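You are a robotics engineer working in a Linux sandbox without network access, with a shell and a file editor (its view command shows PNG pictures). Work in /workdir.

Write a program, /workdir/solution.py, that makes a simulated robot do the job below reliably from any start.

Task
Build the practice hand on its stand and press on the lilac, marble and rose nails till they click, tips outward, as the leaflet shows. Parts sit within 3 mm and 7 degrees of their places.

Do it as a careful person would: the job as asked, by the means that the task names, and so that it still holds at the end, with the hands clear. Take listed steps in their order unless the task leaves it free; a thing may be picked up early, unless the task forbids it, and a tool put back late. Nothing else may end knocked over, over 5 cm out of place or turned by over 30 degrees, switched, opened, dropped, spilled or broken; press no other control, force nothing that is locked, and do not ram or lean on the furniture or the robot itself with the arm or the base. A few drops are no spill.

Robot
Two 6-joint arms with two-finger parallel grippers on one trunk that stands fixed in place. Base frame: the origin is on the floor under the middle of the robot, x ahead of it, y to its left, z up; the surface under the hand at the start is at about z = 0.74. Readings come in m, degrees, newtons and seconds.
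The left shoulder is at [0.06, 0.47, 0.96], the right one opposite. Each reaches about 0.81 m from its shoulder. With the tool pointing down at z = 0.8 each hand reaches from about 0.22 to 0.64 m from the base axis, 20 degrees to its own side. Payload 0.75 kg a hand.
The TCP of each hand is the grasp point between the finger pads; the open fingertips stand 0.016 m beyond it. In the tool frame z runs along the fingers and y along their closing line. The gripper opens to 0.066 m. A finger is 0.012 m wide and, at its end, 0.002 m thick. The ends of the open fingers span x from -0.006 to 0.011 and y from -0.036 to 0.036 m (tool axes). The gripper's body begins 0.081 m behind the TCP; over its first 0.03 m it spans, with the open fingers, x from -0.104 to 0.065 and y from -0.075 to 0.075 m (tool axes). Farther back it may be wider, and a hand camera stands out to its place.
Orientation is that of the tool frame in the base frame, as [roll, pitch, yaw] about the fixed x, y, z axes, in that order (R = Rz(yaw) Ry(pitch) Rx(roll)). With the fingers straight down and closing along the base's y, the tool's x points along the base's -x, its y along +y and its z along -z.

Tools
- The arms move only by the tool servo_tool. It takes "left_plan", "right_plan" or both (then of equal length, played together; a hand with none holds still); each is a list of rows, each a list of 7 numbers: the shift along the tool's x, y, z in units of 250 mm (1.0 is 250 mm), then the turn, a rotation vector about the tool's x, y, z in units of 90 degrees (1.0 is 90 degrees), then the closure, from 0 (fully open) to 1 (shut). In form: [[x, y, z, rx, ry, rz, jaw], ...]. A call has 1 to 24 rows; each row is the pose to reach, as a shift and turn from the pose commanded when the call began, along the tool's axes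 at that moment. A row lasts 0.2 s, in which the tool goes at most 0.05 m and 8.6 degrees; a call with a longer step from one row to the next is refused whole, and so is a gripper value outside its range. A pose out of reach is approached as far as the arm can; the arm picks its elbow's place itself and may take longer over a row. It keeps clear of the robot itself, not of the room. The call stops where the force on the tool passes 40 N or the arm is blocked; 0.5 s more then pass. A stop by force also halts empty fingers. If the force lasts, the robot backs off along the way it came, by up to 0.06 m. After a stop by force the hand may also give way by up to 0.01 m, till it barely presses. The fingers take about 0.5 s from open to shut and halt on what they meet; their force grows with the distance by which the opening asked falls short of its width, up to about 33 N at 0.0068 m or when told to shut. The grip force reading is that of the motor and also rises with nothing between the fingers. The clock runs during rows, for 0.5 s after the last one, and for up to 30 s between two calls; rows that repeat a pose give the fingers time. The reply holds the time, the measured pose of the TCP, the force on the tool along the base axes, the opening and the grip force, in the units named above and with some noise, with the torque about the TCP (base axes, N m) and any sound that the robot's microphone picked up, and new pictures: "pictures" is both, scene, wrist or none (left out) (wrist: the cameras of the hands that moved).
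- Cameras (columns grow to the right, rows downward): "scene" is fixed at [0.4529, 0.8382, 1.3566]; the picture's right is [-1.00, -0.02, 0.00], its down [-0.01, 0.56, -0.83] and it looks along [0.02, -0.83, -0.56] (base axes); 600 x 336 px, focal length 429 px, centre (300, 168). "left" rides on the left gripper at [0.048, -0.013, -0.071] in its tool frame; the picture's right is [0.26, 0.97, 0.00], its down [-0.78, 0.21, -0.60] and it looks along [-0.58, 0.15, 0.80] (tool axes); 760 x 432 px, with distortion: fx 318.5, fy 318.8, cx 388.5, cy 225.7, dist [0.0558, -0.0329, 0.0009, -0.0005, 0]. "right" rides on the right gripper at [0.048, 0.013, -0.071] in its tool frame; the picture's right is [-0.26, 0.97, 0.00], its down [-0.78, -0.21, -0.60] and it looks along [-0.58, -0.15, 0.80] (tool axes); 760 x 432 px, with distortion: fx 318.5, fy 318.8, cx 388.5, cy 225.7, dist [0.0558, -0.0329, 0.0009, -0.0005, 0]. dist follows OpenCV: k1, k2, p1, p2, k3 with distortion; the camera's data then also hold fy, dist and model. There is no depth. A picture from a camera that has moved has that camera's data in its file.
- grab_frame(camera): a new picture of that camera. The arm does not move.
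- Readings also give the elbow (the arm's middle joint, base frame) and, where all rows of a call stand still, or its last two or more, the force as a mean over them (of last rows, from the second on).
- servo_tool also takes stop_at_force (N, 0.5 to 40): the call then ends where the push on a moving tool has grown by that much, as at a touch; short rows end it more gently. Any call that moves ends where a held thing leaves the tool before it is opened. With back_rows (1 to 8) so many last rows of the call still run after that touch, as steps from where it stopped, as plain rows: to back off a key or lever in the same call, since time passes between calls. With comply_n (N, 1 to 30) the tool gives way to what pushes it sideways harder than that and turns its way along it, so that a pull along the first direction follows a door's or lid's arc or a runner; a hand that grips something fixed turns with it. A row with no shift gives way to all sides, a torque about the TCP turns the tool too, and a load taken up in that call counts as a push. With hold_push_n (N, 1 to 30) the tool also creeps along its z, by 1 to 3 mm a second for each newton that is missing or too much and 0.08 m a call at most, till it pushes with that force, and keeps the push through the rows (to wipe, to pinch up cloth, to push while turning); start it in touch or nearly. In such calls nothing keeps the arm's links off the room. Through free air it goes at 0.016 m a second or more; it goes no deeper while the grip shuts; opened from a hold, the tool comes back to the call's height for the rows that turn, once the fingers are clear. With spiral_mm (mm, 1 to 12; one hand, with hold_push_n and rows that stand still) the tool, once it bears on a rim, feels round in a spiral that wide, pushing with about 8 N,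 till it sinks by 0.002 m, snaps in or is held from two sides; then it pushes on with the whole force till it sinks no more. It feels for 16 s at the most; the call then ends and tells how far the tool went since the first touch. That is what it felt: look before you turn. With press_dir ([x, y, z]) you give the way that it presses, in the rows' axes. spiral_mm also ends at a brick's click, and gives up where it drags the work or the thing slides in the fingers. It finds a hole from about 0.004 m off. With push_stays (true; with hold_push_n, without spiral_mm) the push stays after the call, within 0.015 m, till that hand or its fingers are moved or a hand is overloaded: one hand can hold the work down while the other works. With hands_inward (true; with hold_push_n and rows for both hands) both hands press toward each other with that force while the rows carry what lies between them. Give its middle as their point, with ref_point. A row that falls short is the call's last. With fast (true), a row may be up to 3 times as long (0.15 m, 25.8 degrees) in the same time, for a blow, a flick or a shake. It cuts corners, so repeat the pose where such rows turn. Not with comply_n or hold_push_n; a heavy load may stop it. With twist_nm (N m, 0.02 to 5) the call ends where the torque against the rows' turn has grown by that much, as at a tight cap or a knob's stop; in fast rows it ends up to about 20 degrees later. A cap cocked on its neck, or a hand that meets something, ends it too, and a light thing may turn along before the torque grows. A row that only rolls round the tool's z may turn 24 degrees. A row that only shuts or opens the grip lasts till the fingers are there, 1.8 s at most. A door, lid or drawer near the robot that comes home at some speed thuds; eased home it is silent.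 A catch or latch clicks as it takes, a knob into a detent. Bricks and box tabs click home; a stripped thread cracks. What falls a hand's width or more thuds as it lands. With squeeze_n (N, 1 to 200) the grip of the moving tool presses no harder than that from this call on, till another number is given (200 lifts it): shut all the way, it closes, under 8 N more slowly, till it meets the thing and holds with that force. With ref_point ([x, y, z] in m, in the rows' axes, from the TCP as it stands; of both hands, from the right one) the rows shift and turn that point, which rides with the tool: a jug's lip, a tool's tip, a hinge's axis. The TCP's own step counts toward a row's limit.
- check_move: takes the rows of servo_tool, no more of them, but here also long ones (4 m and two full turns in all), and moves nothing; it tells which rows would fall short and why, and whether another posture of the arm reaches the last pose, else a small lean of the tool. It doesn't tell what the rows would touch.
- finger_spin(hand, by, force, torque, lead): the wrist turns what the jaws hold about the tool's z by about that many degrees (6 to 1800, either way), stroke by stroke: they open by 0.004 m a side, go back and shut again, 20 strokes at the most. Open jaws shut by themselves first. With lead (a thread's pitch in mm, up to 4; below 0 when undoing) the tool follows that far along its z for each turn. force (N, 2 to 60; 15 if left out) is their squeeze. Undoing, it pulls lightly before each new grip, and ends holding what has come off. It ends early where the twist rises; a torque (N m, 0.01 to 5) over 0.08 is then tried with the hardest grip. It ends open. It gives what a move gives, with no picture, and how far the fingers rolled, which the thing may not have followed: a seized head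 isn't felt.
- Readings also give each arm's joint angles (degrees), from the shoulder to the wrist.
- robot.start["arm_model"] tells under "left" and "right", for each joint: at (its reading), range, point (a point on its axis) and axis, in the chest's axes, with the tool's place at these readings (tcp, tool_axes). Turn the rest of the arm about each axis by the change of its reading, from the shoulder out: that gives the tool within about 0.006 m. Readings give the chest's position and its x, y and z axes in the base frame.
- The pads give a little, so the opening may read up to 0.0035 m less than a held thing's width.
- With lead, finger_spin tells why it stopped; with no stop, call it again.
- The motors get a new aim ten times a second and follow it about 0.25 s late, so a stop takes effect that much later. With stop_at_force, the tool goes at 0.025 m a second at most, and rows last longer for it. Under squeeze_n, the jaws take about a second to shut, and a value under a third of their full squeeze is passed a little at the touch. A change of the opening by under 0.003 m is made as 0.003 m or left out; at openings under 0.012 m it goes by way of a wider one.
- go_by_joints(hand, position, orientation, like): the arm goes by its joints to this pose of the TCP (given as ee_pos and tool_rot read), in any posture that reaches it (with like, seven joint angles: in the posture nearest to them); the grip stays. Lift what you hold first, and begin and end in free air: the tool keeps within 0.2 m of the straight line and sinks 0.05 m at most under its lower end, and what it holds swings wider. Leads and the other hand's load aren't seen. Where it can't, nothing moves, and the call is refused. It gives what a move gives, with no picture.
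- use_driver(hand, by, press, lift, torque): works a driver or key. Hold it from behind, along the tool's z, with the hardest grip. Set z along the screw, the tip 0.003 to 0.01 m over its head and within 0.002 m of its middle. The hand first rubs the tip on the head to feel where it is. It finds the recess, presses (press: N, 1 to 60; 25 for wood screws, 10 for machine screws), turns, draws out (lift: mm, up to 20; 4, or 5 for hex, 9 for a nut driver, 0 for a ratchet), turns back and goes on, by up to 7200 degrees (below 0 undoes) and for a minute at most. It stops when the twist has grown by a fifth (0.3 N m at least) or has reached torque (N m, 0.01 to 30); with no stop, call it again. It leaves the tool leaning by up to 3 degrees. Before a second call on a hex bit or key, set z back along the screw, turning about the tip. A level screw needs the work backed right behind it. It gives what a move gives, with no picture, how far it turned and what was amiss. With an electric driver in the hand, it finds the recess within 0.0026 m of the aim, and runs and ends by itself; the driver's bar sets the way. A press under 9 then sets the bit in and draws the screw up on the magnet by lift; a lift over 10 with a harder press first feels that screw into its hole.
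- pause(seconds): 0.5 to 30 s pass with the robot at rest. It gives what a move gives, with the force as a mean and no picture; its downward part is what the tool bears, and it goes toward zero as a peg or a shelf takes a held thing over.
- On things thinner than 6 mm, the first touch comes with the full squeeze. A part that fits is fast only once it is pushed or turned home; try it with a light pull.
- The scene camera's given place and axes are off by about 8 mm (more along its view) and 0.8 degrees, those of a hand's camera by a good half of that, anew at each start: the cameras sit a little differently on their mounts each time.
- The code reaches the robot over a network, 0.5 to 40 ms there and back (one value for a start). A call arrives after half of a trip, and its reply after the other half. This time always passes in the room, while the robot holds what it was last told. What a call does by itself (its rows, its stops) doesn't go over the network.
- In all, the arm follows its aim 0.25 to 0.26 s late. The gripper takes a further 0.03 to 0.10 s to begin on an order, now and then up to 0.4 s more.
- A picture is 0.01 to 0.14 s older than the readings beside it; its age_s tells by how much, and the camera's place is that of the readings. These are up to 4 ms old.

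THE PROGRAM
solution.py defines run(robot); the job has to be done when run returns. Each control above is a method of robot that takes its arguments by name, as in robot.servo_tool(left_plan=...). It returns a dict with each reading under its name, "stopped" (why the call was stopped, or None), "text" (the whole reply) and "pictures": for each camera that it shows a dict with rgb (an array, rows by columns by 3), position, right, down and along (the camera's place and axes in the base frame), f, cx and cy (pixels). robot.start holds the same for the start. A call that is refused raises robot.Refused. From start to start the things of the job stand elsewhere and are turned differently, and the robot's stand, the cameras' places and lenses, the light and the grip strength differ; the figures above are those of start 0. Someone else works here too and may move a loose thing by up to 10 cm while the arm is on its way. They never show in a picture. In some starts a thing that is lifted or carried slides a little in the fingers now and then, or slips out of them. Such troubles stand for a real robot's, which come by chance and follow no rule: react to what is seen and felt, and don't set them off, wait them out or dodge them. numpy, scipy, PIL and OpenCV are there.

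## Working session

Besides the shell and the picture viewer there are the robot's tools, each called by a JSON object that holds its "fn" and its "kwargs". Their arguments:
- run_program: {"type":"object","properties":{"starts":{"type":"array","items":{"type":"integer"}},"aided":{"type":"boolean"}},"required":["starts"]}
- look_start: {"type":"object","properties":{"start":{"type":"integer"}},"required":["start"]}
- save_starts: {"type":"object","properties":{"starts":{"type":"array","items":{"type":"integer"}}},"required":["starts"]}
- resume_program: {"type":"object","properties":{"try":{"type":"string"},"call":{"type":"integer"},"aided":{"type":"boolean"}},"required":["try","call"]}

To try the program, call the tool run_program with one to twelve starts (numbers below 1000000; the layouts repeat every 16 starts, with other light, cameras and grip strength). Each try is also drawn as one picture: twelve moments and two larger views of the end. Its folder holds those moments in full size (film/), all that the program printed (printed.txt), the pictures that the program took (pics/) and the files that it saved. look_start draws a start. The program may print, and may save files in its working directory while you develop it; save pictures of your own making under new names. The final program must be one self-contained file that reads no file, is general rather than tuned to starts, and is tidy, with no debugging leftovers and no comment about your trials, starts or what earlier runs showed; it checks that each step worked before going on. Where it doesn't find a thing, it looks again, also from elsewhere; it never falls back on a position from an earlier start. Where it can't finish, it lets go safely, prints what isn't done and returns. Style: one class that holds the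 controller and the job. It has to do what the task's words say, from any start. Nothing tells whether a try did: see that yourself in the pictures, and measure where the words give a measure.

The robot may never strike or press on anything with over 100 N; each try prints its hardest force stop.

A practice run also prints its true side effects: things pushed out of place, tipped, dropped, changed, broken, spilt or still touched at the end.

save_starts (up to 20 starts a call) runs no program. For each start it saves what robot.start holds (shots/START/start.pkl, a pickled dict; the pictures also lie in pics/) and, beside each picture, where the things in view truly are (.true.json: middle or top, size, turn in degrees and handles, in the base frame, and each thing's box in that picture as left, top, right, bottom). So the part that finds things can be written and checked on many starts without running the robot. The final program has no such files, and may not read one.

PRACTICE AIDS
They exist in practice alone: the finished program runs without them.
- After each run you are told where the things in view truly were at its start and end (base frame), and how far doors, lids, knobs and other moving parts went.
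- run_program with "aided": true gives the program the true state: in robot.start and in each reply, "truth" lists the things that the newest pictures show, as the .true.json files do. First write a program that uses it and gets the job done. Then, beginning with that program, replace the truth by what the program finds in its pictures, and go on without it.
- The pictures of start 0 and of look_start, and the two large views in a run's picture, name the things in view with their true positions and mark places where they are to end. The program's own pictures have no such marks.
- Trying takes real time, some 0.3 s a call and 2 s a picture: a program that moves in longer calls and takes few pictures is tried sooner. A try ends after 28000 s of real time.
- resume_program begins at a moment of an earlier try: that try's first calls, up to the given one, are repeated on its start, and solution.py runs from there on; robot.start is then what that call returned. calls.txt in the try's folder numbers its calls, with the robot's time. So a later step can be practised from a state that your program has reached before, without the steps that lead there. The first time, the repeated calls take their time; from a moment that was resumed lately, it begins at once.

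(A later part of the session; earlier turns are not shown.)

```bash
cd /workdir && cat src/a_base.py src/b3_kinds.py src/b4_grips.py src/b5_steps.py src/c_head.py
```

```text
"""Builds the practice hand on its stand and presses the five nails on."""
from collections import Counter
from itertools import combinations, product
from operator import attrgetter
from types import SimpleNamespace as Bag

import cv2
import numpy as np
from numpy.linalg import inv, norm, solve
from scipy.spatial import ConvexHull
from scipy.spatial.distance import cdist
from scipy.spatial.transform import Rotation
from scipy.special import expit

MM = 0.001
DEG = np.pi / 180
TABLE = 0.74


# ---------------------------------------------------------------- poses

def pose(place=(0, 0, 0), turn=None):
    T = np.eye(4)
    T[:3, 3] = place
    if turn is not None:
        T[:3, :3] = turn
    return T


def shift(x=0.0, y=0.0, z=0.0):
    """A shift given in millimetres."""
    return pose(np.array([x, y, z]) * MM)


def rotation(vector):
    return cv2.Rodrigues(np.array(vector, float))[0]


def spin(axis, degrees):
    return pose(turn=rotation(np.eye(3)['xyz'.index(axis)] * degrees * DEG))


def from_twist(v):
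    return pose(v[:3], rotation(v[3:]))


def to_twist(T):
    return np.r_[T[:3, 3], Rotation.from_matrix(T[:3, :3]).as_rotvec()]


def adjoint(T):
    """Carries a twist from the frame T into the frame that T is given in."""
    R = T[:3, :3]
    return np.block([[R, np.cross(T[:3, 3], R.T).T], [np.zeros((3, 3)), R]])


def apply(T, points):
    return np.asarray(points) @ T[:3, :3].T + T[:3, 3]


def heading(T):
    return np.degrees(np.arctan2(T[1, 0], T[0, 0]))


def above(T, mm):
    return shift(z=mm) @ T


def spread(mm, degrees):
    """Standard deviations of a twist from millimetres and degrees."""
    return np.r_[np.broadcast_to(mm, 3) * MM, np.broadcast_to(degrees, 3) * DEG]


DOWN = spin('y', 180)
# ---------------------------------------------------------------- the things

def kind_of(name, body, tones, grid, yaw_step, likeness, lies, doubt, variants=(), **more):
    """lies: height of the origin over the table (mm), first the likeliest; variants: poses that look much alike."""
    about = pose(body.centre)
    return Bag(name=name, body=body, tones=tones, grid=grid, yaw_step=yaw_step, likeness=likeness, lies=lies, doubt=doubt,
               variants=[about @ turn @ inv(about) for turn in variants], **more)


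def finger_kind(name, length, half_width, half_height):
    return kind_of(name, finger_shape(length, half_width, half_height), ((SKIN, 0.75), (PALE, 0.25)), 2, 6, 0.45,
                   half_height + np.array([3, 0, 6, 10]), spread((8, 8, 4), (6, 6, 6)),
                   [spin('y', roll) for roll in (90, -90, 180)], group='finger', length=length, width=2 * half_width + 0.5)


def nail_kind(name, tone):
    return kind_of(name, nail_shape(tone), ((tone, 1),), 1.5, 15, 0.55, np.array([18, 0, 6, 10]), spread((6, 6, 9), (4, 4, 12)),
                   [spin('z', 180)], group='nail', width=14.2)


FLAT = spread((12, 12, 0.2), (0.1, 0.1, 5))
STAND = kind_of('stand', stand_shape(), ((WHITE, 1),), 4, 5, 0.4, [0], FLAT, [spin('z', a) for a in (90, 180, 270)], group='stand', width=36)
CRADLE = kind_of('cradle bar', cradle_shape(), ((PURPLE, 1),), 3, 5, 0.5, np.array([4, 0, 6, 10]), spread((8, 8, 4), (7, 5, 6)),
                 [spin('z', 180)], group='cradle', width=23.5)
PALM = kind_of('palm', palm_shape(), ((SKIN, 1),), 3, 10, 0.5, np.array([5, 0, 6, 10]), spread((8, 8, 3), (3, 3, 9)),
               [spin('z', a) for a in range(30, 360, 30)], group='palm', width=53.5)
LONG = finger_kind('long finger', 84.25, 8.05, 8)
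MEDIUM = finger_kind('medium finger', 74.15, 8.05, 8)
SHORT = finger_kind('short finger', 58.15, 7.33, 8)
THUMB = finger_kind('thumb', 56.2, 9.58, 8.95)
MARBLE, LILAC, ROSY = nail_kind('marble nail', PALE), nail_kind('lilac nail', PURPLE), nail_kind('rose nail', ROSE)
KINDS = STAND, CRADLE, PALM, LONG, MEDIUM, MEDIUM, SHORT, THUMB, MARBLE, MARBLE, LILAC, LILAC, ROSY


def kinds_like(kind):
    return list({other.name: other for other in KINDS if other.group == kind.group}.values())
# ---------------------------------------------------------------- the gripper's shape and its grips (mm)

TIP = shift(3, 0, 16)
PAD_BEYOND_TIP = 1.7
WRIST = np.array([0, 0, -0.2])
# rail, jaw roots, motor, bracket, camera and wrist
BLOCKS = (((-20, 30), (-75, 75), (-104, -77)), ((-33, 30), (-45, 45), (-77, -45)), ((-35, 20), (-24, 24), (-140, -104)),
          ((-108, -35), (-26, 26), (-142, -96)), ((30, 66), (-27, 27), (-98, -70)), ((-36, 36), (-36, 36), (-220, -140)))
HOUSING = np.vstack([box(*(np.linspace(low, high, 2 + (high - low) // 26) for low, high in block)) for block in BLOCKS]) * MM
BLADE = np.array([(x, y, z) for z, left, right, inner, outer in
                  (np.array([16, -1.9, 8, 0, 1.75]) + share * np.array([-58, -20.7, 11.5, 5.6, 25]) for share in np.linspace(0, 1, 14) ** 2)
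                  for x in np.linspace(left, right, 5) for y in (inner, outer)]) * MM


def jaw_points(width):
    return np.vstack([(BLADE + (0, width * MM / 2, 0)) * (1, side, 1) for side in (1, -1)])


def lowest_corner(tool):
    """The point of the fingertips, in the tool frame, that first meets a level surface."""
    return apply(TIP, np.array([-5 * np.clip(tool[2, 0] / 0.15, -1, 1), 0, PAD_BEYOND_TIP]) * MM)


OTHER_HAND = shape(*[(box(*(np.add(span, (-8, 8)) for span in block)), DARK) for block in BLOCKS], (jaw_points(28) / MM, DARK))


def distance_to(body, points):
    """How far points, given in the body's frame, at least lie outside it."""
    return np.maximum.reduceat(points @ body.planes[:, :3].T + body.planes[:, 3], body.first, axis=1).min()


def grips_at(spots, watched=(0, 0, 0), askew=False):
    """Tool poses in a part's frame for spots (x, y, z of the fingertips, heading, cost), flipped and leant.

    A grip costs more if the camera faces away from the watched point. Askew grips only serve to bring a part nearer.
    """
    grips = []
    for (x, y, z, yaw, cost), flip, lean in product(spots, (0, 180), range(-48, 49, 8)):
        T = shift(x, y, z + 5 * abs(np.sin(lean * DEG))) @ spin('z', yaw + flip) @ spin('y', -lean) @ DOWN @ inv(TIP)
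        blind = apply(inv(T), np.array(watched) * MM)[0] > 20 * MM
        grips.append(Bag(T=T, cost=cost + (lean / 20) ** 2 + 2 * blind, crowding=0, askew=askew))
    return grips


def grips_for(kind):
    if kind is STAND:
        return grips_at([(-10, 21, 28, 90, 0), (-10, 21, 28, 0, 0)], (-10, 21, 28))
    if kind is CRADLE:
        return grips_at([(126 * np.sin(a * DEG), 120 - 126 * np.cos(a * DEG), 5, a, (a / 8) ** 2) for a in (0, 7, -7, 14, -14)])
    if kind is PALM:
        return grips_at([(0.5, 51, 7, 90, 0)])
    if kind.group == 'nail':
        return nail_grips([(0, 4, -1, 90, 0)]) + grips_at([(0, 0, -1, 90 + a, 12) for a in (25, -25)], askew=True)
    spots = [(0, -y, z, 90, ((y - 28) / 12) ** 2 + cost) for y in np.arange(22, kind.length - 22, 9) for z, cost in ((-4, 0), (-1.5, 4))]
    return grips_at(spots, (0, 16, 0)) + grips_at([(0, -28, -4, 90 + a, abs(a) / 2) for a in (20, -20, 40, -40)], askew=True)


def nail_grips(spots):
    """Leaning out over the nail's tip leaves room for the hand that holds the palm."""
    grips = grips_at(spots, (0, 40, 0))
    for grip in grips:
        grip.crowding = np.clip(26 - np.arcsin(grip.T[1, 2]) / DEG, 0, 30) / 3
    return grips


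for _kind in KINDS:
    _kind.grips = grips_for(_kind)
ROOT_GRIPS = grips_at([(0, -7, -4, 90, 0)], (0, -30, 0))
NAIL_PRESSES = nail_grips([(0, 0, 0, 90 + a, abs(a) / 15) for a in (0, 35, -35, 60, -60)])
PALM_HOLDS = grips_at([(x, y, 24.1 + PAD_BEYOND_TIP, yaw, 0) for yaw in range(0, 180, 20)
                       for x, y in ((0, -42), (20, -38), (-20, -38), (0, -22), (24, -14), (-20, -18), (0, 0))], (0, -15, 24))
# ---------------------------------------------------------------- the leaflet's steps (mm)

def finger_seat(angle):
    return shift(0, 22.9, 12) @ spin('z', angle) @ shift(y=-88.3)


def nail_seat(finger):
    return shift(0, 5.1 - finger.length, 2.8)


FINGER_PLAY = spread((0.1, 0.5, 0.1), (0.1, 0.3, 1.5))
NAIL_TOP = np.array([0, 2.7, 5.2]) * MM
# how far over its seat a nail lies before it has clicked, and where it is let go
NAIL_PROUD = 1.5
NAIL_RELEASE = np.array([0, -0.2, 4])

# name, kind of part, what it goes on, its seat in the frame of that
STEPS = (
    ('cradle bar', CRADLE, 'stand', shift(-10, -68.2, 8.8)),
    ('palm', PALM, 'stand', shift(-10.3, 27.8, 23.0)),
    ('middle finger', LONG, 'palm', finger_seat(7)),
    ('index finger', MEDIUM, 'palm', finger_seat(21)),
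    ('ring finger', MEDIUM, 'palm', finger_seat(-7)),
    ('little finger', SHORT, 'palm', finger_seat(-21)),
    ('thumb', THUMB, 'palm', shift(47.3, -18.6, 12) @ spin('z', 52)),
    ('middle nail', MARBLE, 'middle finger', nail_seat(LONG)),
    ('ring nail', MARBLE, 'ring finger', nail_seat(MEDIUM)),
    ('index nail', LILAC, 'index finger', nail_seat(MEDIUM)),
    ('little nail', LILAC, 'little finger', nail_seat(SHORT)),
    ('thumb nail', ROSY, 'thumb', nail_seat(THUMB)),
)

# out: the way that a part comes off; depth: how far it engages; point: where it engages; way: stations before the seat;
# play: how loosely it sits
FITS = {
    'cradle': Bag(out=np.array([0, 0, 1]), depth=8.3, point=(0, 0, 0), way=((0, 0, 28), (0, 0, 13)), play=spread(0.4, 0.5)),
    'palm': Bag(out=np.array([0, 0, 1]), depth=14.5, point=(0, -7, 0), way=((0, 0, 34), (0, 0, 19)), play=spread(0.4, (0.5, 0.5, 1))),
    'finger': Bag(out=np.array([0, -1, 0]), depth=17.3, point=(0, 17, 0), way=((0, -25, 18), (0, -22, 3)),
                  play=spread((0.4, 2, 0.4), (0.5, 1.5, 1.5))),
    'nail': Bag(out=np.array([0, 0, 1]), depth=1, point=(0, 0, 0), way=((0, -2, 22), (0, -1, 9)), play=spread(1, 2)),
}
# ---------------------------------------------------------------- the robot

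JOINTS = [0, 1, 3, 4, 5, 6]
REACH = 0.590
STIFFNESS = np.array([3, 3.3, 6.6, 0.4, 1.0, 0.14]) / DEG
JITTER = np.array([0.06, 0.14, 0.2, 0.17, 0.2, 0.15]) * DEG
WOBBLE = spread(0.5, 0.2)
ARM_SPREAD = np.r_[np.array([2, 1.5, 1.5, 3, 3, 3]) * DEG, spread(2, 0.5), 0.03, 0.03, 0.03, WOBBLE, spread(5, 0.5)]
MODEL_SPREAD = spread(0.1, 0.1)
TOUCH = 7
# the front and the top of the robot's own platform, which the hands keep clear of
PLATFORM = np.array([0.185, 0.85])
PRESS_DEPTH = 35
RELAY_COST = 8
SCORE, COST = attrgetter('score'), attrgetter('cost')
# x, y on the arm's own side, distance, heading and pitch of the first looks
SURVEY = ((0.46, 0.03, 0.28, -45, 5), (0.44, 0.21, 0.30, 0, -20), (0.54, 0.21, 0.28, -10, -10),
          (0.43, 0.29, 0.27, -75, -15), (0.45, 0.15, 0.26, 60, -10))
GROUPS = 'stand', 'palm', 'cradle', 'finger', 'nail'


class Setback(Exception):
    """A step did not work out and has to be begun again."""


class HandBuilder:
    def __init__(self, robot):
        self.robot = robot
        self.left, self.right = self.arms = self.make_arm('left', 1), self.make_arm('right', -1)
        self.things = [Bag(kind=kind, T=None, parent=None, last=None, seen=None, hit=0, best_hit=0, shown=0) for kind in KINDS]
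        self.stand = self.things[0]
        end = 0
        for item, size in [(arm, len(ARM_SPREAD)) for arm in self.arms] + [(thing, 6) for thing in self.things]:
            item.slots = np.arange(end, end + size)
            end += size
        self.doubt = np.diag(np.r_[ARM_SPREAD, ARM_SPREAD, np.zeros(6 * len(KINDS))] ** 2)
        self.steps = {'stand': Bag(name='stand', thing=self.stand, on=None, done=True, failures=0)}
        for name, kind, on, seat in STEPS:
            self.steps[name] = Bag(name=name, kind=kind, on=self.steps[on], seat=seat, fit=FITS[kind.group],
                                   thing=None, done=False, failures=0)
        self.table_edge = self.leaflet = None
        self.boards, self.posts = [], []
        self.clicks = 0
        self.shunned = Counter()
        self.take_readings(robot.start)
```

```bash
cd /workdir && cat src/h_job.py
```

```text
    # ------------------------------------------------------------ the job

    def work(self):
        return list(self.steps.values())[1:]

    def survey(self):
        """Looks over the table from several sides with each hand, which also calibrates the arms."""
        views = []
        for arm in self.arms:
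            self.calibrate_camera(self.view_of(arm, self.robot.start['pictures'][arm.name]))
        self.park(self.left)
        for arm in (self.right, self.left):
            for x, y, distance, yaw, pitch in SURVEY:
                self.set_jaws(arm, 66 if yaw else 20)
                turn = spin('z', yaw * arm.side) @ spin('y', -pitch) @ DOWN
                self.travel(arm, self.aim_camera(arm, turn, (x, y * arm.side, TABLE), distance))
                views.append(self.snap(arm))
                self.calibrate_camera(views[-1])
                self.observe(views[-1])
                self.discover(views[-1])
            self.park(arm)
        for thing in self.known():
            if thing is not self.stand:
                self.rest(thing)
        self.map_table(views)
        self.posts = [self.middle(thing) for thing in self.known() if thing.kind.group == 'nail']

    def find(self, kind):
        """The loose things of a kind; looks for a lost one where it was last, and if none is known all over the table."""
        def found():
            return [thing for thing in self.known() if thing.kind is kind and not any(step.thing is thing and step.done for step in self.work())]

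        def lost():
            return [thing.last for thing in self.things if thing.kind is kind and thing.T is None and thing.last is not None]

        places = list(product((0.33, 0.46, 0.58), (0.04, -0.12, -0.26, -0.4, 0.2, 0.36)))
        for last in lost():
            places.sort(key=lambda place: norm(place - last[:2]))
            for distance, yaw in (0.26, 0), (0.22, 80), (0.22, -60):
                if lost():
                    self.inspect(last, distance, yaw)
        for yaw, place in product((10, 80), places):
            if not found():
                self.inspect(place, 0.26, yaw)
        if not found():
            raise LookupError(f'no {kind.name} is to be seen')
        return found()

    def place_stand(self):
        """Pulls the stand nearer by its key if the work on it would be hard to reach."""
        self.find(STAND)
        move = self.best_stand_shift()
        if move.any():
            T = self.where(self.stand)
            costs = sum(self.strains(self.stand, STAND.grips, at) for at in (T, pose(move) @ T)) + [grip.cost for grip in STAND.grips]
            plan = self.cheapest(costs, STAND.grips)
            if np.isfinite(plan.cost):
                self.grasp(self.stand, plan)
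                self.move(plan.arm, pose(move * (1 + 0.005 / norm(move))) @ self.tool(plan.arm), 5)
                self.let_go(plan.arm)
                self.declare(self.stand, pose([*self.stand.T[:2, 3], TABLE]) @ spin('z', heading(self.stand.T)), FLAT / 2)
                self.review(plan.arm)

    def misfit(self, step, thing):
        """A part's shift (mm) and turn (degrees) from its seat."""
        return to_twist(inv(self.seat_of(step)) @ self.where(thing)) / spread(1, 1)

    def engaged(self, step, thing):
        """Whether a finger has its peg in its socket, or a nail lies on its finger."""
        off = self.misfit(step, thing)
        if step.kind.group == 'nail':
            return norm(off[:2]) < 8 and off[2] < 3
        return step.kind.group == 'finger' and -step.fit.depth + 2 < off[1] < 5 and norm(off[[0, 2]]) < 5 and norm(off[3:]) < 15

    def fetch(self, step):
        """Takes the part for a step in a grip that can fit it, by way of a free spot if need be."""
        for _ in range(4):
            things = self.find(step.kind)
            things = [thing for thing in things if self.engaged(step, thing)] or things
            thing, plan = min(((thing, self.plan(step, thing)) for thing in things), key=lambda option: option[1].cost)
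            if np.isinf(plan.cost):
                self.lose(thing)
                raise Setback(f'the {thing.kind.name} cannot be gripped as it lies')
            self.grasp(thing, plan)
            if plan.then:
                self.pass_over(thing, plan)
                return plan.then.arm
            if plan.put is None:
                return plan.arm
            self.put_down(plan.arm, plan.put)
        raise Setback(f'the {step.kind.name} does not come to lie as it should')

    def station(self, step, arm, offset):
        """The tool pose that has the held part this far (mm) from its seat."""
        return self.seat_of(step) @ shift(*offset) @ inv(arm.load.T)

    def align(self, step, arm, offset, across, along, tries):
        """Brings the engaging point of the held part to a station, to so many millimetres across and along its way."""
        return self.settle(arm, self.station(step, arm, offset), apply(arm.load.T, np.array(step.fit.point) * MM),
                           np.where(step.fit.out, along, across), self.seat_of(step)[:3, :3], tries)

    def watch(self, arm, play=0.0):
        """Looks at the held part and the stand, which may have slid by so many millimetres."""
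        self.loosen(self.stand, spread((play, play, 0), (0, 0, play / 2)))
        self.look(arm)
        if not any(thing.seen for thing in (self.stand, *self.family(self.stand))):
            raise Setback('the stand is not where it was')
        if arm.load.seen is False and arm.load.shown > 0.27:
            raise Setback(f'the {arm.load.kind.name} is not in the jaws as it was')

    def present(self, step, arm):
        """Carries the held part to the last station before its seat."""
        self.rise(arm, 15)
        self.look(arm)
        if np.isinf(self.strain(arm, self.station(step, arm, step.fit.way[1]), arm.width, self.obstacles(arm.load))):
            self.set_aside(arm, step)
            raise Setback(f'the {step.kind.name} cannot be fitted as it lies in the jaws')
        for finger in self.family(self.stand):
            if finger.kind.group == 'finger':
                self.loosen(finger, FINGER_PLAY, shift(y=8))
        seen = False
        for go, offset, play in zip((self.travel, self.move), step.fit.way, (1, 0)):
            go(arm, self.station(step, arm, offset))
            self.watch(arm, play)
            seen = seen or step.on.thing.seen
        if step.kind.group == 'nail' and not seen:
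            raise Setback(f'the {step.on.name} is not where it was')

    def gap(self, step, thing):
        """How far (mm) a part still has to go along its way."""
        off = self.misfit(step, thing)
        return (off[:3] + np.cross(off[3:] * DEG, step.fit.point)) @ step.fit.out

    def enter(self, step, arm):
        """Feels the held part into the mouth of its seat."""
        out, depth = step.fit.out, step.fit.depth
        for a, b in ((0, 0), (0, 0), (0, 1), (1, 0)) if step.failures % 2 == 0 else ((0, 0), (0, 0), (0, -1), (-1, 0)):
            aside = 1.1 * np.array([a, b * abs(out[2]), b * abs(out[1])])
            aside[2] += self.align(step, arm, out * (depth + 2) + aside, 0.5, 1, 10) * (1 - out[2])
            self.move(arm, self.station(step, arm, out * (depth - 2.5) + aside), 3)
            self.align(step, arm, out * (depth - 2.5) + aside, 0.6, 2, 3)
            self.move(arm, self.station(step, arm, out * (depth - 8)), 3)
            self.watch(arm, 2.5)
            if self.gap(step, arm.load) < depth - 4.2:
                return
            self.move(arm, self.station(step, arm, out * (depth + 2)), 3)
            self.watch(arm, 0.5)
        self.move(arm, self.station(step, arm, step.fit.way[1]))
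        raise Setback(f'the {step.name} did not go in')

    def slide_in(self, step, arm):
        """Slides the held cradle bar, palm or finger into its seat."""
        if not self.engaged(step, arm.load):
            self.present(step, arm)
            self.enter(step, arm)
        for _ in range(3):
            self.move(arm, self.station(step, arm, -step.fit.out), 3)
            if step.kind is CRADLE:
                self.bear_down(arm, self.station(step, arm, (0, 0, 0)), 10)
                self.relax(arm)
            self.watch(arm, 1.5)
            if self.gap(step, arm.load) < 1:
                break
        self.let_go(arm, step.on.thing)
        self.loosen(step.thing, spread(1, 2))

    def lay_on(self, step, arm):
        """Lays the held nail on its finger; it is let go only right over the middle, as it would glance off elsewhere."""
        nail, finger = arm.load, step.on.thing
        if self.engaged(step, nail):
            self.rise(arm, 7)
            self.watch(arm, 0.7)
        else:
            self.present(step, arm)
        for round_ in range(6):
            self.align(step, arm, NAIL_RELEASE, np.array([0.45, 0.75, 0]), 1, 8)
            self.loosen(finger, FINGER_PLAY / 2, shift(y=8))
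            self.watch(arm)
            off = self.misfit(step, nail) - np.r_[NAIL_RELEASE, 0, 0, 0]
            if (finger.seen or round_ > 1) and np.all(np.abs(off) < np.array([0.6, 0.85, 1.4, 4, 4, 2.5]) * (1 + round_ / 12)):
                break
        else:
            raise Setback(f'the {step.name} does not come to hang over its finger')
        self.let_go(arm, finger, 15)
        flat = shift(*nail.T[:2, 3] / MM, step.seat[2, 3] / MM + NAIL_PROUD) @ spin('z', heading(nail.T))
        self.declare(nail, flat, spread((1, 1, 0.3), (1, 1, 3)), finger)

    def hold_palm(self, arm, palm, hold):
        """Holds the palm down, as a push on a fingertip would lever it off its key."""
        self.set_jaws(arm, 66)
        self.travel(arm, above(self.where(palm) @ hold, 30))
        self.look(arm)
        self.set_jaws(arm, 0)
        goal = self.where(palm) @ hold
        self.move(arm, above(goal, 3), 5)
        self.settle(arm, above(goal, 1), TIP[:3, 3], (2, 2, 1.5), tries=4)
        self.bear_down(arm, goal, 26)

    def press_on(self, step):
        """Presses on the laid nail with shut jaws till it clicks."""
        nail, plan = step.thing, self.plan_press(step.thing)
        if np.isinf(plan.cost):
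            raise Setback(f'the {step.name} cannot be pressed as the stand is placed')
        arm, helper = plan.arm, self.other(plan.arm)
        self.shunned[arm.name, id(plan.press)] += 1
        if norm(to_twist(inv(self.tool(arm)) @ plan.tool) / spread(30, 8)) > 1:
            self.park(helper)
            self.travel(arm, above(plan.tool, 18))
            self.look(arm)
        self.hold_palm(helper, nail.parent.parent, plan.hold.T)
        self.set_jaws(arm, 0)
        self.move(arm, above(self.pressing_pose(nail, plan.tool), 6))
        self.loosen(self.stand, spread((0.7, 0.7, 0), (0, 0, 0.3)))
        self.look(arm)
        goal = self.pressing_pose(nail, plan.tool)
        self.settle(arm, above(goal, 1), lowest_corner(goal), (0.7, 0.9, 1), self.where(nail)[:3, :3])
        self.move(arm, above(goal, -2), 3)
        self.bear_down(arm, goal, 36, lambda: self.clicks)
        if self.clicks:
            step.done, nail.T = True, nail.T @ shift(z=-NAIL_PROUD)
        for hand in arm, helper:
            self.rise(hand, 25)
            self.set_jaws(hand, 66)
        self.park(helper)
        if not self.clicks:
            raise Setback(f'the {step.name} did not click')

    def sits(self, step):
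        """Whether a part was seen in its seat, as far as the last look showed it."""
        off = self.misfit(step, step.thing)
        return step.thing.seen is not False and norm(off[:3]) < 2.5 and norm(off[3:]) < 5

    def install(self, step):
        """Fits a part and makes sure that it sits; a nail that already lies in its place is only pressed on."""
        self.clicks = 0
        if not (step.thing and step.thing.parent is step.on.thing and step.thing.seen and self.sits(step)):
            self.undo(step)
            arm = next((arm for arm in self.arms if arm.load), None) or self.fetch(step)
            step.thing = arm.load
            if step.kind.group == 'nail':
                self.lay_on(step, arm)
            else:
                self.slide_in(step, arm)
            self.loosen(self.stand, spread((1, 1, 0), (0, 0, 0.5)))
            self.look(arm)
            if not self.sits(step):
                self.review(arm)
                if not self.sits(step):
                    raise Setback(f'the {step.name} does not sit in its place')
        if step.kind.group == 'nail':
            self.press_on(step)
        step.done = True
        self.trust_seat(step)

    def trust_seat(self, step):
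        """Takes in that a part in its seat has little play."""
        A, noise = np.zeros((6, len(self.doubt))), np.diag(step.fit.play ** 2)
        A[:, step.thing.slots] = np.eye(6)
        self.correct(A, inv(noise), solve(noise, to_twist(inv(step.thing.T) @ step.seat)), 0)

    def undo(self, step):
        """Takes a part as loose again."""
        thing, step.thing, step.done = step.thing, None, False
        if thing and thing.parent is step.on.thing:
            self.hand_over(thing, None)
            if thing.seen is False:
                self.lose(thing)

    def review(self, arm=None, yaw=45):
        """Looks at the stand and all that is on it from farther away."""
        if self.stand.T is not None:
            self.loosen(self.stand, FLAT / 3)
            for thing in self.family(self.stand):
                self.loosen(thing, spread(0.7, 1))
            self.inspect(apply(self.where(self.stand), (0, -0.03, 0)), 0.24, yaw, arm)
            if not any(thing.seen for thing in (self.stand, *self.family(self.stand))):
                self.lose(self.stand)
        self.find(STAND)

    def audit(self, arm=None, yaw=45):
        """Reviews the work; a fitted part that three looks from different sides miss has left its seat."""
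        missed = [step for step in self.work() if step.done]
        for turn in (0, -50, 45):
            if missed or not turn:
                self.review(arm, yaw + turn)
                missed = [step for step in missed if not step.thing.seen and (turn or step.thing.seen is False and step.thing.shown > 0.4)]
        for step in missed[::-1]:
            if not (step.kind.group == 'nail' and any(step.on is other for other in missed)):
                self.undo(step)

    def recover(self, step):
        """Gets both hands clear after a setback; keeps a part in the jaws only for a second try."""
        if step.on and step.kind.group == 'nail' and self.clicks:
            step.done = True
        for arm in sorted(self.arms, key=lambda arm: apply(self.tool(arm), TIP[:3, 3])[0]):
            self.relax(arm)
            if arm.load is self.stand:
                self.let_go(arm)
            elif arm.load and self.engaged(step, arm.load):
                self.let_go(arm)
            elif apply(self.tool(arm), TIP[:3, 3])[2] < TABLE + 0.075:
                self.rise(arm, 30)
        for arm in self.arms:
            if arm.load and (arm.load.seen is False or step.failures % 3 == 0):
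                self.park(self.other(arm))
                self.set_aside(arm, step)
        self.audit()

    def next_step(self):
        return next((step for step in self.work() if not step.done), None)

    def attempt(self, step, action):
        """Tries something till it works or another step has become due, up to a limit."""
        due, troubled = self.next_step(), False
        self.shunned.clear()
        while step.failures < 12:
            try:
                if troubled:
                    self.recover(step)
                if self.next_step() is due:
                    action()
                return
            except Setback as trouble:
                print(f'{step.name}: {trouble}')
                step.failures += 1
                troubled = True
        raise LookupError(f'the {step.name} could not be put in place')

    def check(self):
        """Looks the finished hand over with each camera; a finger that has crept out has to be fitted again."""
        fingers = [step for step in self.work() if step.kind.group == 'finger']
        for step in fingers:
            self.loosen(step.thing, spread((0.3, 2.5, 0.3), 0.5))
        for arm in self.arms:
            self.audit(arm, 20)
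        for step in fingers:
            if step.done and step.on.done and (not self.sits(step) or self.gap(step, step.thing) > 2):
                self.undo(step)

    def build(self):
        for _ in range(3):
            while step := self.next_step():
                self.attempt(step, lambda: self.install(step))
            self.attempt(self.steps['stand'], self.check)
            if not self.next_step():
                break

    def withdraw(self, arm):
        """Lays down what a hand still holds and takes it clear of the work."""
        for _ in range(3):
            try:
                self.relax(arm)
                if arm.load:
                    self.set_aside(arm)
                return self.park(arm)
            except Setback as trouble:
                print(trouble)

    def run(self):
        try:
            self.survey()
            self.attempt(self.steps['stand'], self.place_stand)
            self.build()
        except LookupError as trouble:
            print(trouble)
        for arm in self.arms:
            self.withdraw(arm)
        missing = [step.name for step in self.work() if not step.done]
        print('Not done: ' + ', '.join(missing) if missing else 'The hand is built and all five nails have clicked.')
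```

```bash
cd /workdir && cat src/g_handle.py src/e_see.py
```

```text
    # ------------------------------------------------------------ handling

    def travel(self, arm, goal):
        """Takes the hand and its load to a pose, no higher over the things on the way than is safe."""
        start, ends = self.tool(arm), (arm.q, self.joints_for(arm, goal))
        if ends[1] is None:
            raise Setback('out of reach')
        points = np.vstack([HOUSING, jaw_points(arm.width)[::3]])
        if arm.load:
            points = np.vstack([points, apply(arm.load.T, arm.load.kind.body.points)])
        obstacles = self.obstacles(arm.load)
        way = [start] + [self.true_chain(arm, q)[0] for q in self.straight(arm, *ends, 12)]
        lowest = np.array([apply(T, points)[:, 2].min() for T in way])
        for height in TABLE + np.arange(30, 130, 10) * MM:
            raised = [above(T, max(height - low, 0) / MM) for T, low in zip(way, lowest)]
            if all(self.room(apply(T, points), obstacles) > 12 for T in raised):
                break
        path = [arm.q]
        for T in [*raised[:-1:3], raised[-1], goal]:
            q = self.joints_for(arm, T, path[-1])
            if q is not None and np.abs(q - path[-1]).max() > 0.05 * DEG:
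                path += self.straight(arm, path[-1], q, 30)
        self.drive(arm, path[1:] + [ends[1]])

    def rise(self, arm, mm):
        """Lifts the hand straight up, or draws it back if it cannot reach that."""
        T = self.tool(arm)
        for goal in above(T, mm), above(T, mm / 2) @ shift(z=-mm / 2), T @ shift(z=-mm):
            if self.joints_for(arm, goal, arm.q) is not None:
                return self.move(arm, goal, 8)

    def park(self, arm):
        goal = pose((0.31, 0.36 * arm.side, 0.95)) @ DOWN
        if norm(self.tool(arm)[:3, 3] - goal[:3, 3]) > 0.05:
            self.travel(arm, goal)

    def inspect(self, target, distance, yaw=0, arm=None):
        """Looks down at a place, with the given arm or the nearer one."""
        nearer = self.left if target[1] > 0 else self.right
        for arm in [arm] if arm else (nearer, self.other(nearer)):
            goal = self.vantage(arm, np.array([*target[:2], TABLE + 0.01]), distance, -arm.side * yaw)
            if goal is not None:
                self.park(self.other(arm))
                if not arm.load:
                    self.set_jaws(arm, 66)
                self.travel(arm, goal)
                return self.look(arm)

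    def opening(self, tool, thing):
        """The widest that the jaws should open around a thing without touching its neighbours."""
        widths = np.minimum(thing.kind.width + np.array([14, 11, 8, 6]), 66)
        return next((width for width in widths if self.room(apply(tool, jaw_points(width)), self.obstacles(thing)) > 1.5), widths[-1])

    def confirm(self, thing, expected):
        """Makes sure that the last look showed a thing about where it was expected."""
        if thing.T is not None and not thing.seen and thing.shown > 0.25:
            self.lose(thing)
        if thing.T is None or np.any(np.abs(to_twist(inv(expected) @ self.where(thing))) > spread(9, 12)):
            raise Setback(f'the {thing.kind.name} is not where it was')
        if thing.parent is None and thing is not self.stand:
            self.rest(thing)

    def reach_for(self, thing, plan, aloft):
        """Brings the open jaws around a thing, looking at it twice on the way."""
        arm, expected = plan.arm, self.where(thing)
        up = expected[:3, 2] if aloft else np.array([0, 0, 1])

        def over(mm):
            return pose(up * mm * MM) @ self.where(thing) @ plan.hold

        self.set_jaws(arm, 66)
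        hover = self.aim_camera(arm, over(0), self.middle(thing), 0.155 + thing.kind.body.radius / 3)
        self.travel(arm, hover if self.joints_for(arm, hover) is not None else over(50))
        self.loosen(thing, spread((2, 2, 0.5), (1, 1, 3)))
        view = self.look(arm)
        if thing.T is not None and thing.parent is None and thing is not self.stand:
            self.reconsider(view, thing)
        self.confirm(thing, expected)
        height = next((mm for mm in (22, 30, 38) if self.room(apply(over(mm), jaw_points(66)), self.obstacles()) > 6), 46)
        self.move(arm, over(38 if aloft else height), 10)
        self.look(arm)
        self.confirm(thing, expected)
        self.set_jaws(arm, 45 if plan.grip.askew else self.opening(over(0), thing))
        self.settle(arm, over(height - 6), within=(1, 1, 1.5 if aloft else 3))
        if thing.kind.group == 'nail' and self.middle(thing)[2] < TABLE + 0.015:
            # the pads have to rest on the surface to get low enough on a nail that lies flat
            self.move(arm, over(5), 5)
            self.settle(arm, over(4), TIP[:3, 3], (0.8, 0.8, 0.8), tries=6)
            self.bear_down(arm, over(0), 6)
        else:
            self.move(arm, over(2), 5)
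            self.settle(arm, over(0), TIP[:3, 3], (0.8, 0.8, 0.7), tries=6)

    def grasp(self, thing, plan):
        """Takes hold of a thing on the table or in the other hand."""
        arm, aloft = plan.arm, self.other(plan.arm).load is thing
        if not aloft:
            self.park(self.other(arm))
        self.shunned[arm.name, id(plan.grip)] += 1
        self.reach_for(thing, plan, aloft)
        self.set_jaws(arm, 0)
        if not (arm.width > 8 and (plan.grip.askew or thing is self.stand or abs(arm.width + 1 - thing.kind.width) < 3 + thing.kind.width / 15)):
            self.set_jaws(arm, arm.width + 25)
            raise Setback(f'the jaws did not close on the {thing.kind.name} as they should')
        self.shunned[arm.name, id(plan.grip)] -= 1
        self.hand_over(thing, arm)
        arm.load, pads = thing, inv(thing.T) @ TIP
        self.loosen(thing, spread((0.7, 2, 0.7), (4, 1.5, 4)), pads)
        if not plan.grip.askew:
            # the pads centre a part and square it up
            A, noise = np.zeros((3, len(self.doubt))), np.diag([0.6 * MM, 1.5 * DEG, 1.5 * DEG]) ** 2
            A[:, thing.slots] = adjoint(inv(pads))[1::2]
            self.correct(A, inv(noise), solve(noise, to_twist(inv(plan.hold @ TIP) @ pads)[1::2]), 0)

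    def pass_over(self, thing, plan):
        """Offers the held part to the other hand; puts it back if that does not take it."""
        giver, taker, origin = plan.arm, plan.then.arm, self.tool(plan.arm)
        try:
            self.rise(giver, 30)
            self.travel(giver, plan.air @ plan.hold)
            self.look(giver)
            self.grasp(thing, plan.then)
        except Setback:
            self.draw_back(taker)
            if giver.load:
                self.put_down(giver, origin)
            raise
        giver.load = None
        self.set_jaws(giver, giver.width + 14)
        self.draw_back(giver)

    def draw_back(self, arm):
        self.move(arm, self.tool(arm) @ shift(z=-45), 8)
        self.park(arm)

    def reconsider(self, view, thing):
        """Tries whether a close picture shows a thing turned otherwise, or another kind of finger."""
        kinds = kinds_like(thing.kind) if thing.kind.group == 'finger' else [thing.kind]
        own, *rivals = [self.try_pose(view, thing, kind, thing.T @ variant, kind.doubt / 2)
                        for kind in sorted(kinds, key=lambda kind: kind is not thing.kind) for variant in (np.eye(4), *kind.variants)]
        best = max(rivals, key=SCORE)
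        if best.score > max(own.score + 0.04, 0.5):
            self.lose(thing)
            self.adopt(best)

    def let_go(self, arm, parent=None, rise=35):
        thing = arm.load
        self.relax(arm)
        width = 66 if thing is self.stand else max(self.opening(self.tool(arm), thing), arm.width + 7)
        arm.load = None
        self.hand_over(thing, parent)
        self.set_jaws(arm, width)
        self.rise(arm, rise)
        self.set_jaws(arm, 66)

    def put_down(self, arm, tool):
        """Sets the held part down with the tool at this pose and finds out how it lies."""
        thing = arm.load
        self.travel(arm, above(tool, 12))
        self.settle(arm, above(tool, 8), within=(3, 3, 1.5), tries=3)
        low = max(0.5, (apply(tool @ thing.T, thing.kind.body.points)[:, 2].min() - apply(tool, jaw_points(arm.width))[:, 2].min()) / MM + PAD_BEYOND_TIP)
        self.move(arm, above(tool, low + 0.5), 4)
        self.settle(arm, above(tool, low), TIP[:3, 3], (3, 3, 1), tries=3)
        self.let_go(arm)
        self.lose(thing)
        self.inspect(thing.last, 0.19, 30, arm)

    def set_aside(self, arm, step=None):
        """Puts a part down that cannot be fitted as it is held."""
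        thing = arm.load
        take = np.array([[0 if one is arm else np.inf] for one in self.arms])
        give = np.minimum(self.fitting_costs(step, thing), 50) if step else np.zeros((2, len(thing.kind.grips)))
        plan = self.plan_relay(thing, [Bag(T=inv(thing.T))], take, give)
        if np.isinf(plan.cost):
            low = apply(self.where(thing), thing.kind.body.points)
            drop = next(mm for mm in range(400) if self.room(low - (0, 0, mm * MM), self.obstacles(thing)) < 3 or low[:, 2].min() - mm * MM < TABLE)
            plan.put = above(self.tool(arm), -drop)
        self.put_down(arm, plan.put)
    # ------------------------------------------------------------ knowing where things are
    # One Kalman filter holds the errors of both arms and cameras and the pose of each thing in its parent's frame.

    def forget_play(self, arm, kept):
        """The local part of an arm's error changes as the arm moves."""
        slots = arm.slots[15:21]
        arm.errors[15:21] *= kept
        self.doubt[slots] *= kept
        self.doubt[:, slots] *= kept
        self.doubt[slots, slots] += (1 - kept ** 2) * WOBBLE ** 2

    def trace(self, item):
        """Pose of an arm's tool or of a thing, and how the filter's state twists it."""
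        A = np.zeros((6, len(self.doubt)))
        if item is None:
            return np.eye(4), A
        if item is self.left or item is self.right:
            A[:, item.slots] = self.error_basis(*self.chain(item, item.q))
            return self.tool(item), A
        T, A = self.trace(item.parent)
        A = adjoint(inv(item.T)) @ A
        A[:, item.slots] += np.eye(6)
        return T @ item.T, A

    def where(self, thing):
        return self.trace(thing)[0]

    def middle(self, thing):
        return apply(self.where(thing), thing.kind.body.centre)

    def trace_camera(self, arm):
        T, A = self.trace(arm)
        mount = arm.mount @ from_twist(arm.errors[21:])
        A = adjoint(inv(mount)) @ A
        A[:, arm.slots[21:]] += np.eye(6)
        return T @ mount, A

    def correct(self, A, H, pull, noise):
        """Takes in evidence (information H, pull) about the twists A @ state, which also have their own noise."""
        gain = self.doubt @ A.T @ inv(np.eye(len(H)) + H @ (A @ self.doubt @ A.T + noise))
        step = gain @ pull
        self.doubt -= gain @ H @ A @ self.doubt
        self.doubt = (self.doubt + self.doubt.T) / 2
        for arm in self.arms:
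            arm.errors += step[arm.slots]
        for thing in self.known():
            thing.T = thing.T @ from_twist(step[thing.slots])

    def family(self, parent):
        """All things that move with a thing or an arm, or with None all those on the table."""
        children = [thing for thing in self.things if thing.T is not None and thing.parent is parent]
        return [member for child in children for member in (child, *self.family(child))]

    def known(self):
        return self.family(None) + self.family(self.left) + self.family(self.right)

    def lose(self, thing):
        thing.last = self.middle(thing)
        thing.T = thing.parent = None

    def loosen(self, thing, deviations, frame=None):
        """Allows for the thing having been moved, about its middle or about a frame given in its own."""
        about = adjoint(pose(thing.kind.body.centre) if frame is None else frame)
        self.doubt[np.ix_(thing.slots, thing.slots)] += about * deviations ** 2 @ about.T

    def declare(self, thing, T, deviations, parent=None, frame=None):
        """Starts afresh on where a thing is."""
        thing.T, thing.parent = T, parent
        self.doubt[thing.slots] = self.doubt[:, thing.slots] = 0
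        self.loosen(thing, deviations, frame)

    def hand_over(self, thing, parent):
        """From now on the thing moves with this parent."""
        (T, A), (base, B) = self.trace(thing), self.trace(parent)
        thing.T, thing.parent = inv(base) @ T, parent
        change = np.eye(len(self.doubt))
        change[thing.slots] = A - adjoint(inv(thing.T)) @ B
        self.doubt = change @ self.doubt @ change.T

    def rest(self, thing):
        """If a thing seems to lie flat on the table, a board, the stand or a post, takes that as exact."""
        T, A = self.trace(thing)
        A = (np.kron(np.eye(2), T[:3, :3]) @ A)[2:5]
        noise = np.diag([0.25 * MM, 0.5 * DEG, 0.5 * DEG]) ** 2
        doubt = A @ self.doubt @ A.T + noise
        tilt = np.cross(T[:3, 2], (0, 0, 1))[:2]
        gaps = [np.r_[TABLE + height * MM - T[2, 3], tilt] for height in thing.kind.lies]
        odds = np.array([gap @ solve(doubt, gap) for gap in gaps])
        if T[2, 2] > 0.9 and odds.min() < 9 and np.sum(odds < odds.min() + 6) == 1:
            self.correct(A, inv(noise), solve(noise, gaps[odds.argmin()]), 0)

    # ------------------------------------------------------------ seeing

    def snap(self, arm):
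        reply = self.send(arm, [arm.aim], pictures='wrist')
        return self.view_of(arm, reply['pictures'].get(arm.name) or self.robot.grab_frame(camera=arm.name)['pictures'][arm.name])

    def view_of(self, arm, picture):
        arm.tint = arm.tint or camera_tint(picture['rgb'])
        view = develop(picture, arm.tint)
        view.arm, view.q, view.width = arm, arm.q, arm.width
        return view

    def jaws_in(self, camera, shapes, arms):
        return [(shapes[side], inv(camera) @ self.tool(arm) @ shift(y=side * arm.width / 2))
                for arm in arms for side in (1, -1)]

    def scene(self, camera, things):
        """The jaws and these things in a camera's frame."""
        return self.jaws_in(camera, JAW_COVERS, self.arms) + [(thing.kind.body, inv(camera) @ self.where(thing)) for thing in things]

    def calibrate_camera(self, view):
        """Finds how the camera sits on its hand from the outline of the jaws."""
        arm = view.arm
        camera, camera_A = self.trace_camera(arm)
        tool, tool_A = self.trace(arm)
        jaws = self.jaws_in(camera, JAWS, [arm])
        A = np.vstack([adjoint(inv(T)) @ (adjoint(inv(camera) @ tool) @ tool_A - camera_A) for _, T in jaws])
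        noise = np.diag(np.tile(spread(0.05, 0.05), 2) ** 2)
        fit = align(view, jaws, [], A @ self.doubt @ A.T + noise)
        if fit.hits.min() > 0.5:
            self.correct(A, fit.H, fit.pull, noise)

    def match(self, view, things, widely=False):
        """Fits things to a picture, from where they are believed to be."""
        camera, camera_A = self.trace_camera(view.arm)
        traced = [self.trace(thing) for thing in things]
        bodies = [(thing.kind.body, inv(camera) @ T) for thing, (T, _) in zip(things, traced)]
        A = np.vstack([own - adjoint(inv(T)) @ camera_A for (_, own), (_, T) in zip(traced, bodies)])
        noise = np.diag(np.tile(MODEL_SPREAD, len(things)) ** 2)
        others = [thing for thing in self.known() if not any(thing is one for one in things)]
        fit = align(view, bodies, self.scene(camera, others), A @ self.doubt @ A.T + noise, widely)
        fit.evidence, fit.widely = (A, fit.H, fit.pull, noise), widely
        return fit

    def observe(self, view):
        """Refines all that is known by a picture; notes for each thing whether it was there (None: not in view)."""
        camera = self.trace_camera(view.arm)[0]
        scene = self.scene(camera, self.known())
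        in_view = []
        for thing, (body, T) in zip(self.known(), scene[4:]):
            thing.seen = None
            if len(outline(view, body, T, scene).J) >= 15:
                in_view.append(thing)
        things = in_view
        while things:
            fit = self.match(view, things)
            if fit.score < 0.7:
                wide = self.match(view, things, True)
                fit = wide if wide.score > fit.score + 0.05 else fit
            for thing, hit, rim in zip(things, fit.hits, fit.rims):
                thing.hit, thing.shown, thing.seen = hit, rim.shown, bool(hit > 0.4)
                thing.best_hit = max(thing.best_hit, hit * (rim.shown > 0.8))
            if all(thing.seen for thing in things):
                self.correct(*fit.evidence)
                break
            things = [thing for thing in things if thing.seen]
        for thing in in_view:
            if thing.hit < 0.55 and thing.shown > 0.25 and not any(arm.load is thing for arm in self.arms):
                self.follow_nudge(view, thing)
        for thing in in_view:
            if thing.T is not None and thing.parent is None and thing is not self.stand and not self.family(thing):
                if not thing.seen and thing.shown > 0.6 or self.is_double(thing):
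                    self.lose(thing)

    def follow_nudge(self, view, thing):
        """Tries whether a thing that fits its picture badly has been pushed a little."""
        before = self.doubt.copy()
        self.loosen(thing, spread((2.5, 2.5, 0.3), (0.3, 0.3, 3)))
        fit = self.match(view, [thing], True)
        if fit.hits[0] > max(thing.hit + 0.12, 0.55):
            self.correct(*fit.evidence)
            thing.hit, thing.seen = fit.hits[0], True
        else:
            self.doubt = before

    def is_double(self, thing):
        """Whether a thing is believed to lie where a like thing, which fits better, is."""
        middles = apply(self.where(thing), thing.kind.body.middles)
        return any(other is not thing and other.kind.group == thing.kind.group and other.seen and other.hit >= thing.hit
                   and distance_to(other.kind.body, apply(inv(self.where(other)), middles)) < -MM for other in self.known())

    def look(self, arm):
        view = self.snap(arm)
        if arm.load:
            self.follow_load(view)
        self.observe(view)
        self.discover(view)
        return view

    def try_pose(self, view, thing, kind, T, deviations, parent=None, frame=None):
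        """How well a picture bears out that a thing is of this kind and at about this pose; changes nothing."""
        kept = thing.kind, thing.T, thing.parent, self.doubt.copy()
        thing.kind = kind
        self.declare(thing, T, deviations, parent, frame)
        fit = max((self.match(view, [thing, *self.family(thing)], widely) for widely in {False, kind is STAND}), key=SCORE)
        rim = fit.rims[0]
        score = np.mean([hit for hit, own in zip(fit.hits, fit.rims) if len(own.J) > 15]) if len(rim.J) > 15 else 0
        if kind is STAND and score and len(fit.rims) == 1:
            marks = rim.tone == GREY
            found = nearest_edge(*find_edges(view, rim, 4), np.zeros(len(marks)), 2.0)[1][marks]
            score = min(score, 0.2 + found.sum() / max(len(found), 20))
        middle = apply(self.where(thing) @ from_twist(fit.twists[0]), kind.body.centre)
        thing.kind, thing.T, thing.parent, self.doubt = kept
        return Bag(score=score, shown=rim.shown, T=T, fitted=T @ from_twist(fit.twists[0]), kind=kind, middle=middle,
                   view=view, widely=fit.widely)

    def follow_load(self, view):
        """Allows for a held thing having slid or swung between the pads."""
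        arm, thing = view.arm, view.arm.load
        pads, play = inv(thing.T) @ TIP, spread((3, 0.4, 3), (1, 6, 1))
        self.loosen(thing, play / (6 if thing.kind.group == 'nail' else 3), pads)
        hit = self.match(view, [thing]).hits[0]
        if hit < max(thing.hit - 0.06, 0.45):
            slides = [shift(x=x) @ TIP @ spin('y', swing) @ inv(TIP) for x, swing in product((0, 7, -7), (0, 15, -15))]
            best = max((self.try_pose(view, thing, thing.kind, slide @ thing.T, play, arm, pads) for slide in slides), key=SCORE)
            if best.score > max(hit + 0.08, 0.58):
                self.declare(thing, best.fitted, play / 2, arm, pads)

    def discover(self, view):
        """Looks in a picture for things that have not been found; like things compete for each place."""
        for group in GROUPS:
            members = [thing for thing in self.things if thing.kind.group == group]
            spare = next((thing for thing in members if thing.T is None), None)
            if spare is None or self.leaflet is None and spare is not self.stand:
                continue
            camera = self.trace_camera(view.arm)[0]
            scene = self.scene(camera, [thing for thing in self.known() if thing is not self.stand])
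            trials = []
            for kind in kinds_like(spare.kind):
                for T in candidates(view, camera, scene, kind, len(members) + 1, self.leaflet):
                    variants = [np.eye(4)] + (kind.variants if group != 'finger' else [])
                    *others, best = sorted((self.try_pose(view, spare, kind, T @ variant, kind.doubt) for variant in variants), key=SCORE)
                    if kind is not STAND or best.score > others[-1].score + 0.1:
                        trials.append(best)
            taken = [self.middle(thing) for thing in self.known() if thing.kind.group == group]
            for trial in sorted(trials, key=SCORE, reverse=True):
                sight = (trial.middle - camera[:3, 3]) / norm(trial.middle - camera[:3, 3])
                if trial.score > 0.5 and all(norm(np.cross(sight, other - trial.middle)) > 0.014 for other in taken):
                    taken.append(trial.middle)
                    if trial.shown > (0.9 if len(members) > 1 else 0.4):
                        self.adopt(trial)

    def adopt(self, trial):
        """Gives a place to a lost thing of the kind seen there, or to one that has fitted its own place worse."""
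        loose = [thing for thing in self.things if thing.kind is trial.kind and thing.parent is None]
        thing = min(loose, key=lambda thing: -1 if thing.T is None else thing.best_hit, default=None)
        if thing and (thing.T is None or thing.best_hit < trial.score - 0.06):
            self.declare(thing, trial.T, thing.kind.doubt)
            self.correct(*self.match(trial.view, [thing, *self.family(thing)], trial.widely).evidence)
            thing.seen, thing.hit, thing.best_hit, thing.shown = True, trial.score, trial.score, trial.shown
            if thing is self.stand and self.leaflet is None:
                self.leaflet = thing.T[:2, 3] + (0.12, 0.03)

    def map_table(self, views):
        """Finds the table's front edge and the boards on it."""
        grid = 0.003
        xs, ys = np.arange(0.14, 0.66, grid), np.arange(-0.42, 0.48, grid)
        floor = np.stack(np.broadcast_arrays(xs[:, None], ys, TABLE + 0.002), -1)
        votes = 0
        for view in views:
            mount = view.arm.mount @ from_twist(view.arm.errors[21:])
            camera = self.true_chain(view.arm, view.q)[0] @ mount
            jaws = [(JAW_COVERS[side], inv(mount) @ shift(y=side * view.width / 2)) for side in (1, -1)]
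            votes = votes + floor_votes(view, camera, jaws + [(body, inv(camera) @ T) for body, T in self.obstacles()], floor)
        ends = votes[0].sum(1) * (xs < 0.42)
        self.table_edge = xs[ends >= 0.6 * ends.max()].max()
        patches = cv2.morphologyEx(np.uint8((votes[1] > 0) & (xs[:, None] > self.table_edge)), cv2.MORPH_OPEN, np.ones((3, 3)))
        for contour in cv2.findContours(patches, cv2.RETR_EXTERNAL, cv2.CHAIN_APPROX_SIMPLE)[0]:
            corners = (cv2.boxPoints(cv2.minAreaRect(contour))[:, ::-1] * grid + (xs[0], ys[0])) / MM
            if cv2.contourArea(contour) * grid ** 2 > 0.005:
                self.boards.append(shape((prism(corners, TABLE / MM, TABLE / MM + 6), BOARD)))
```

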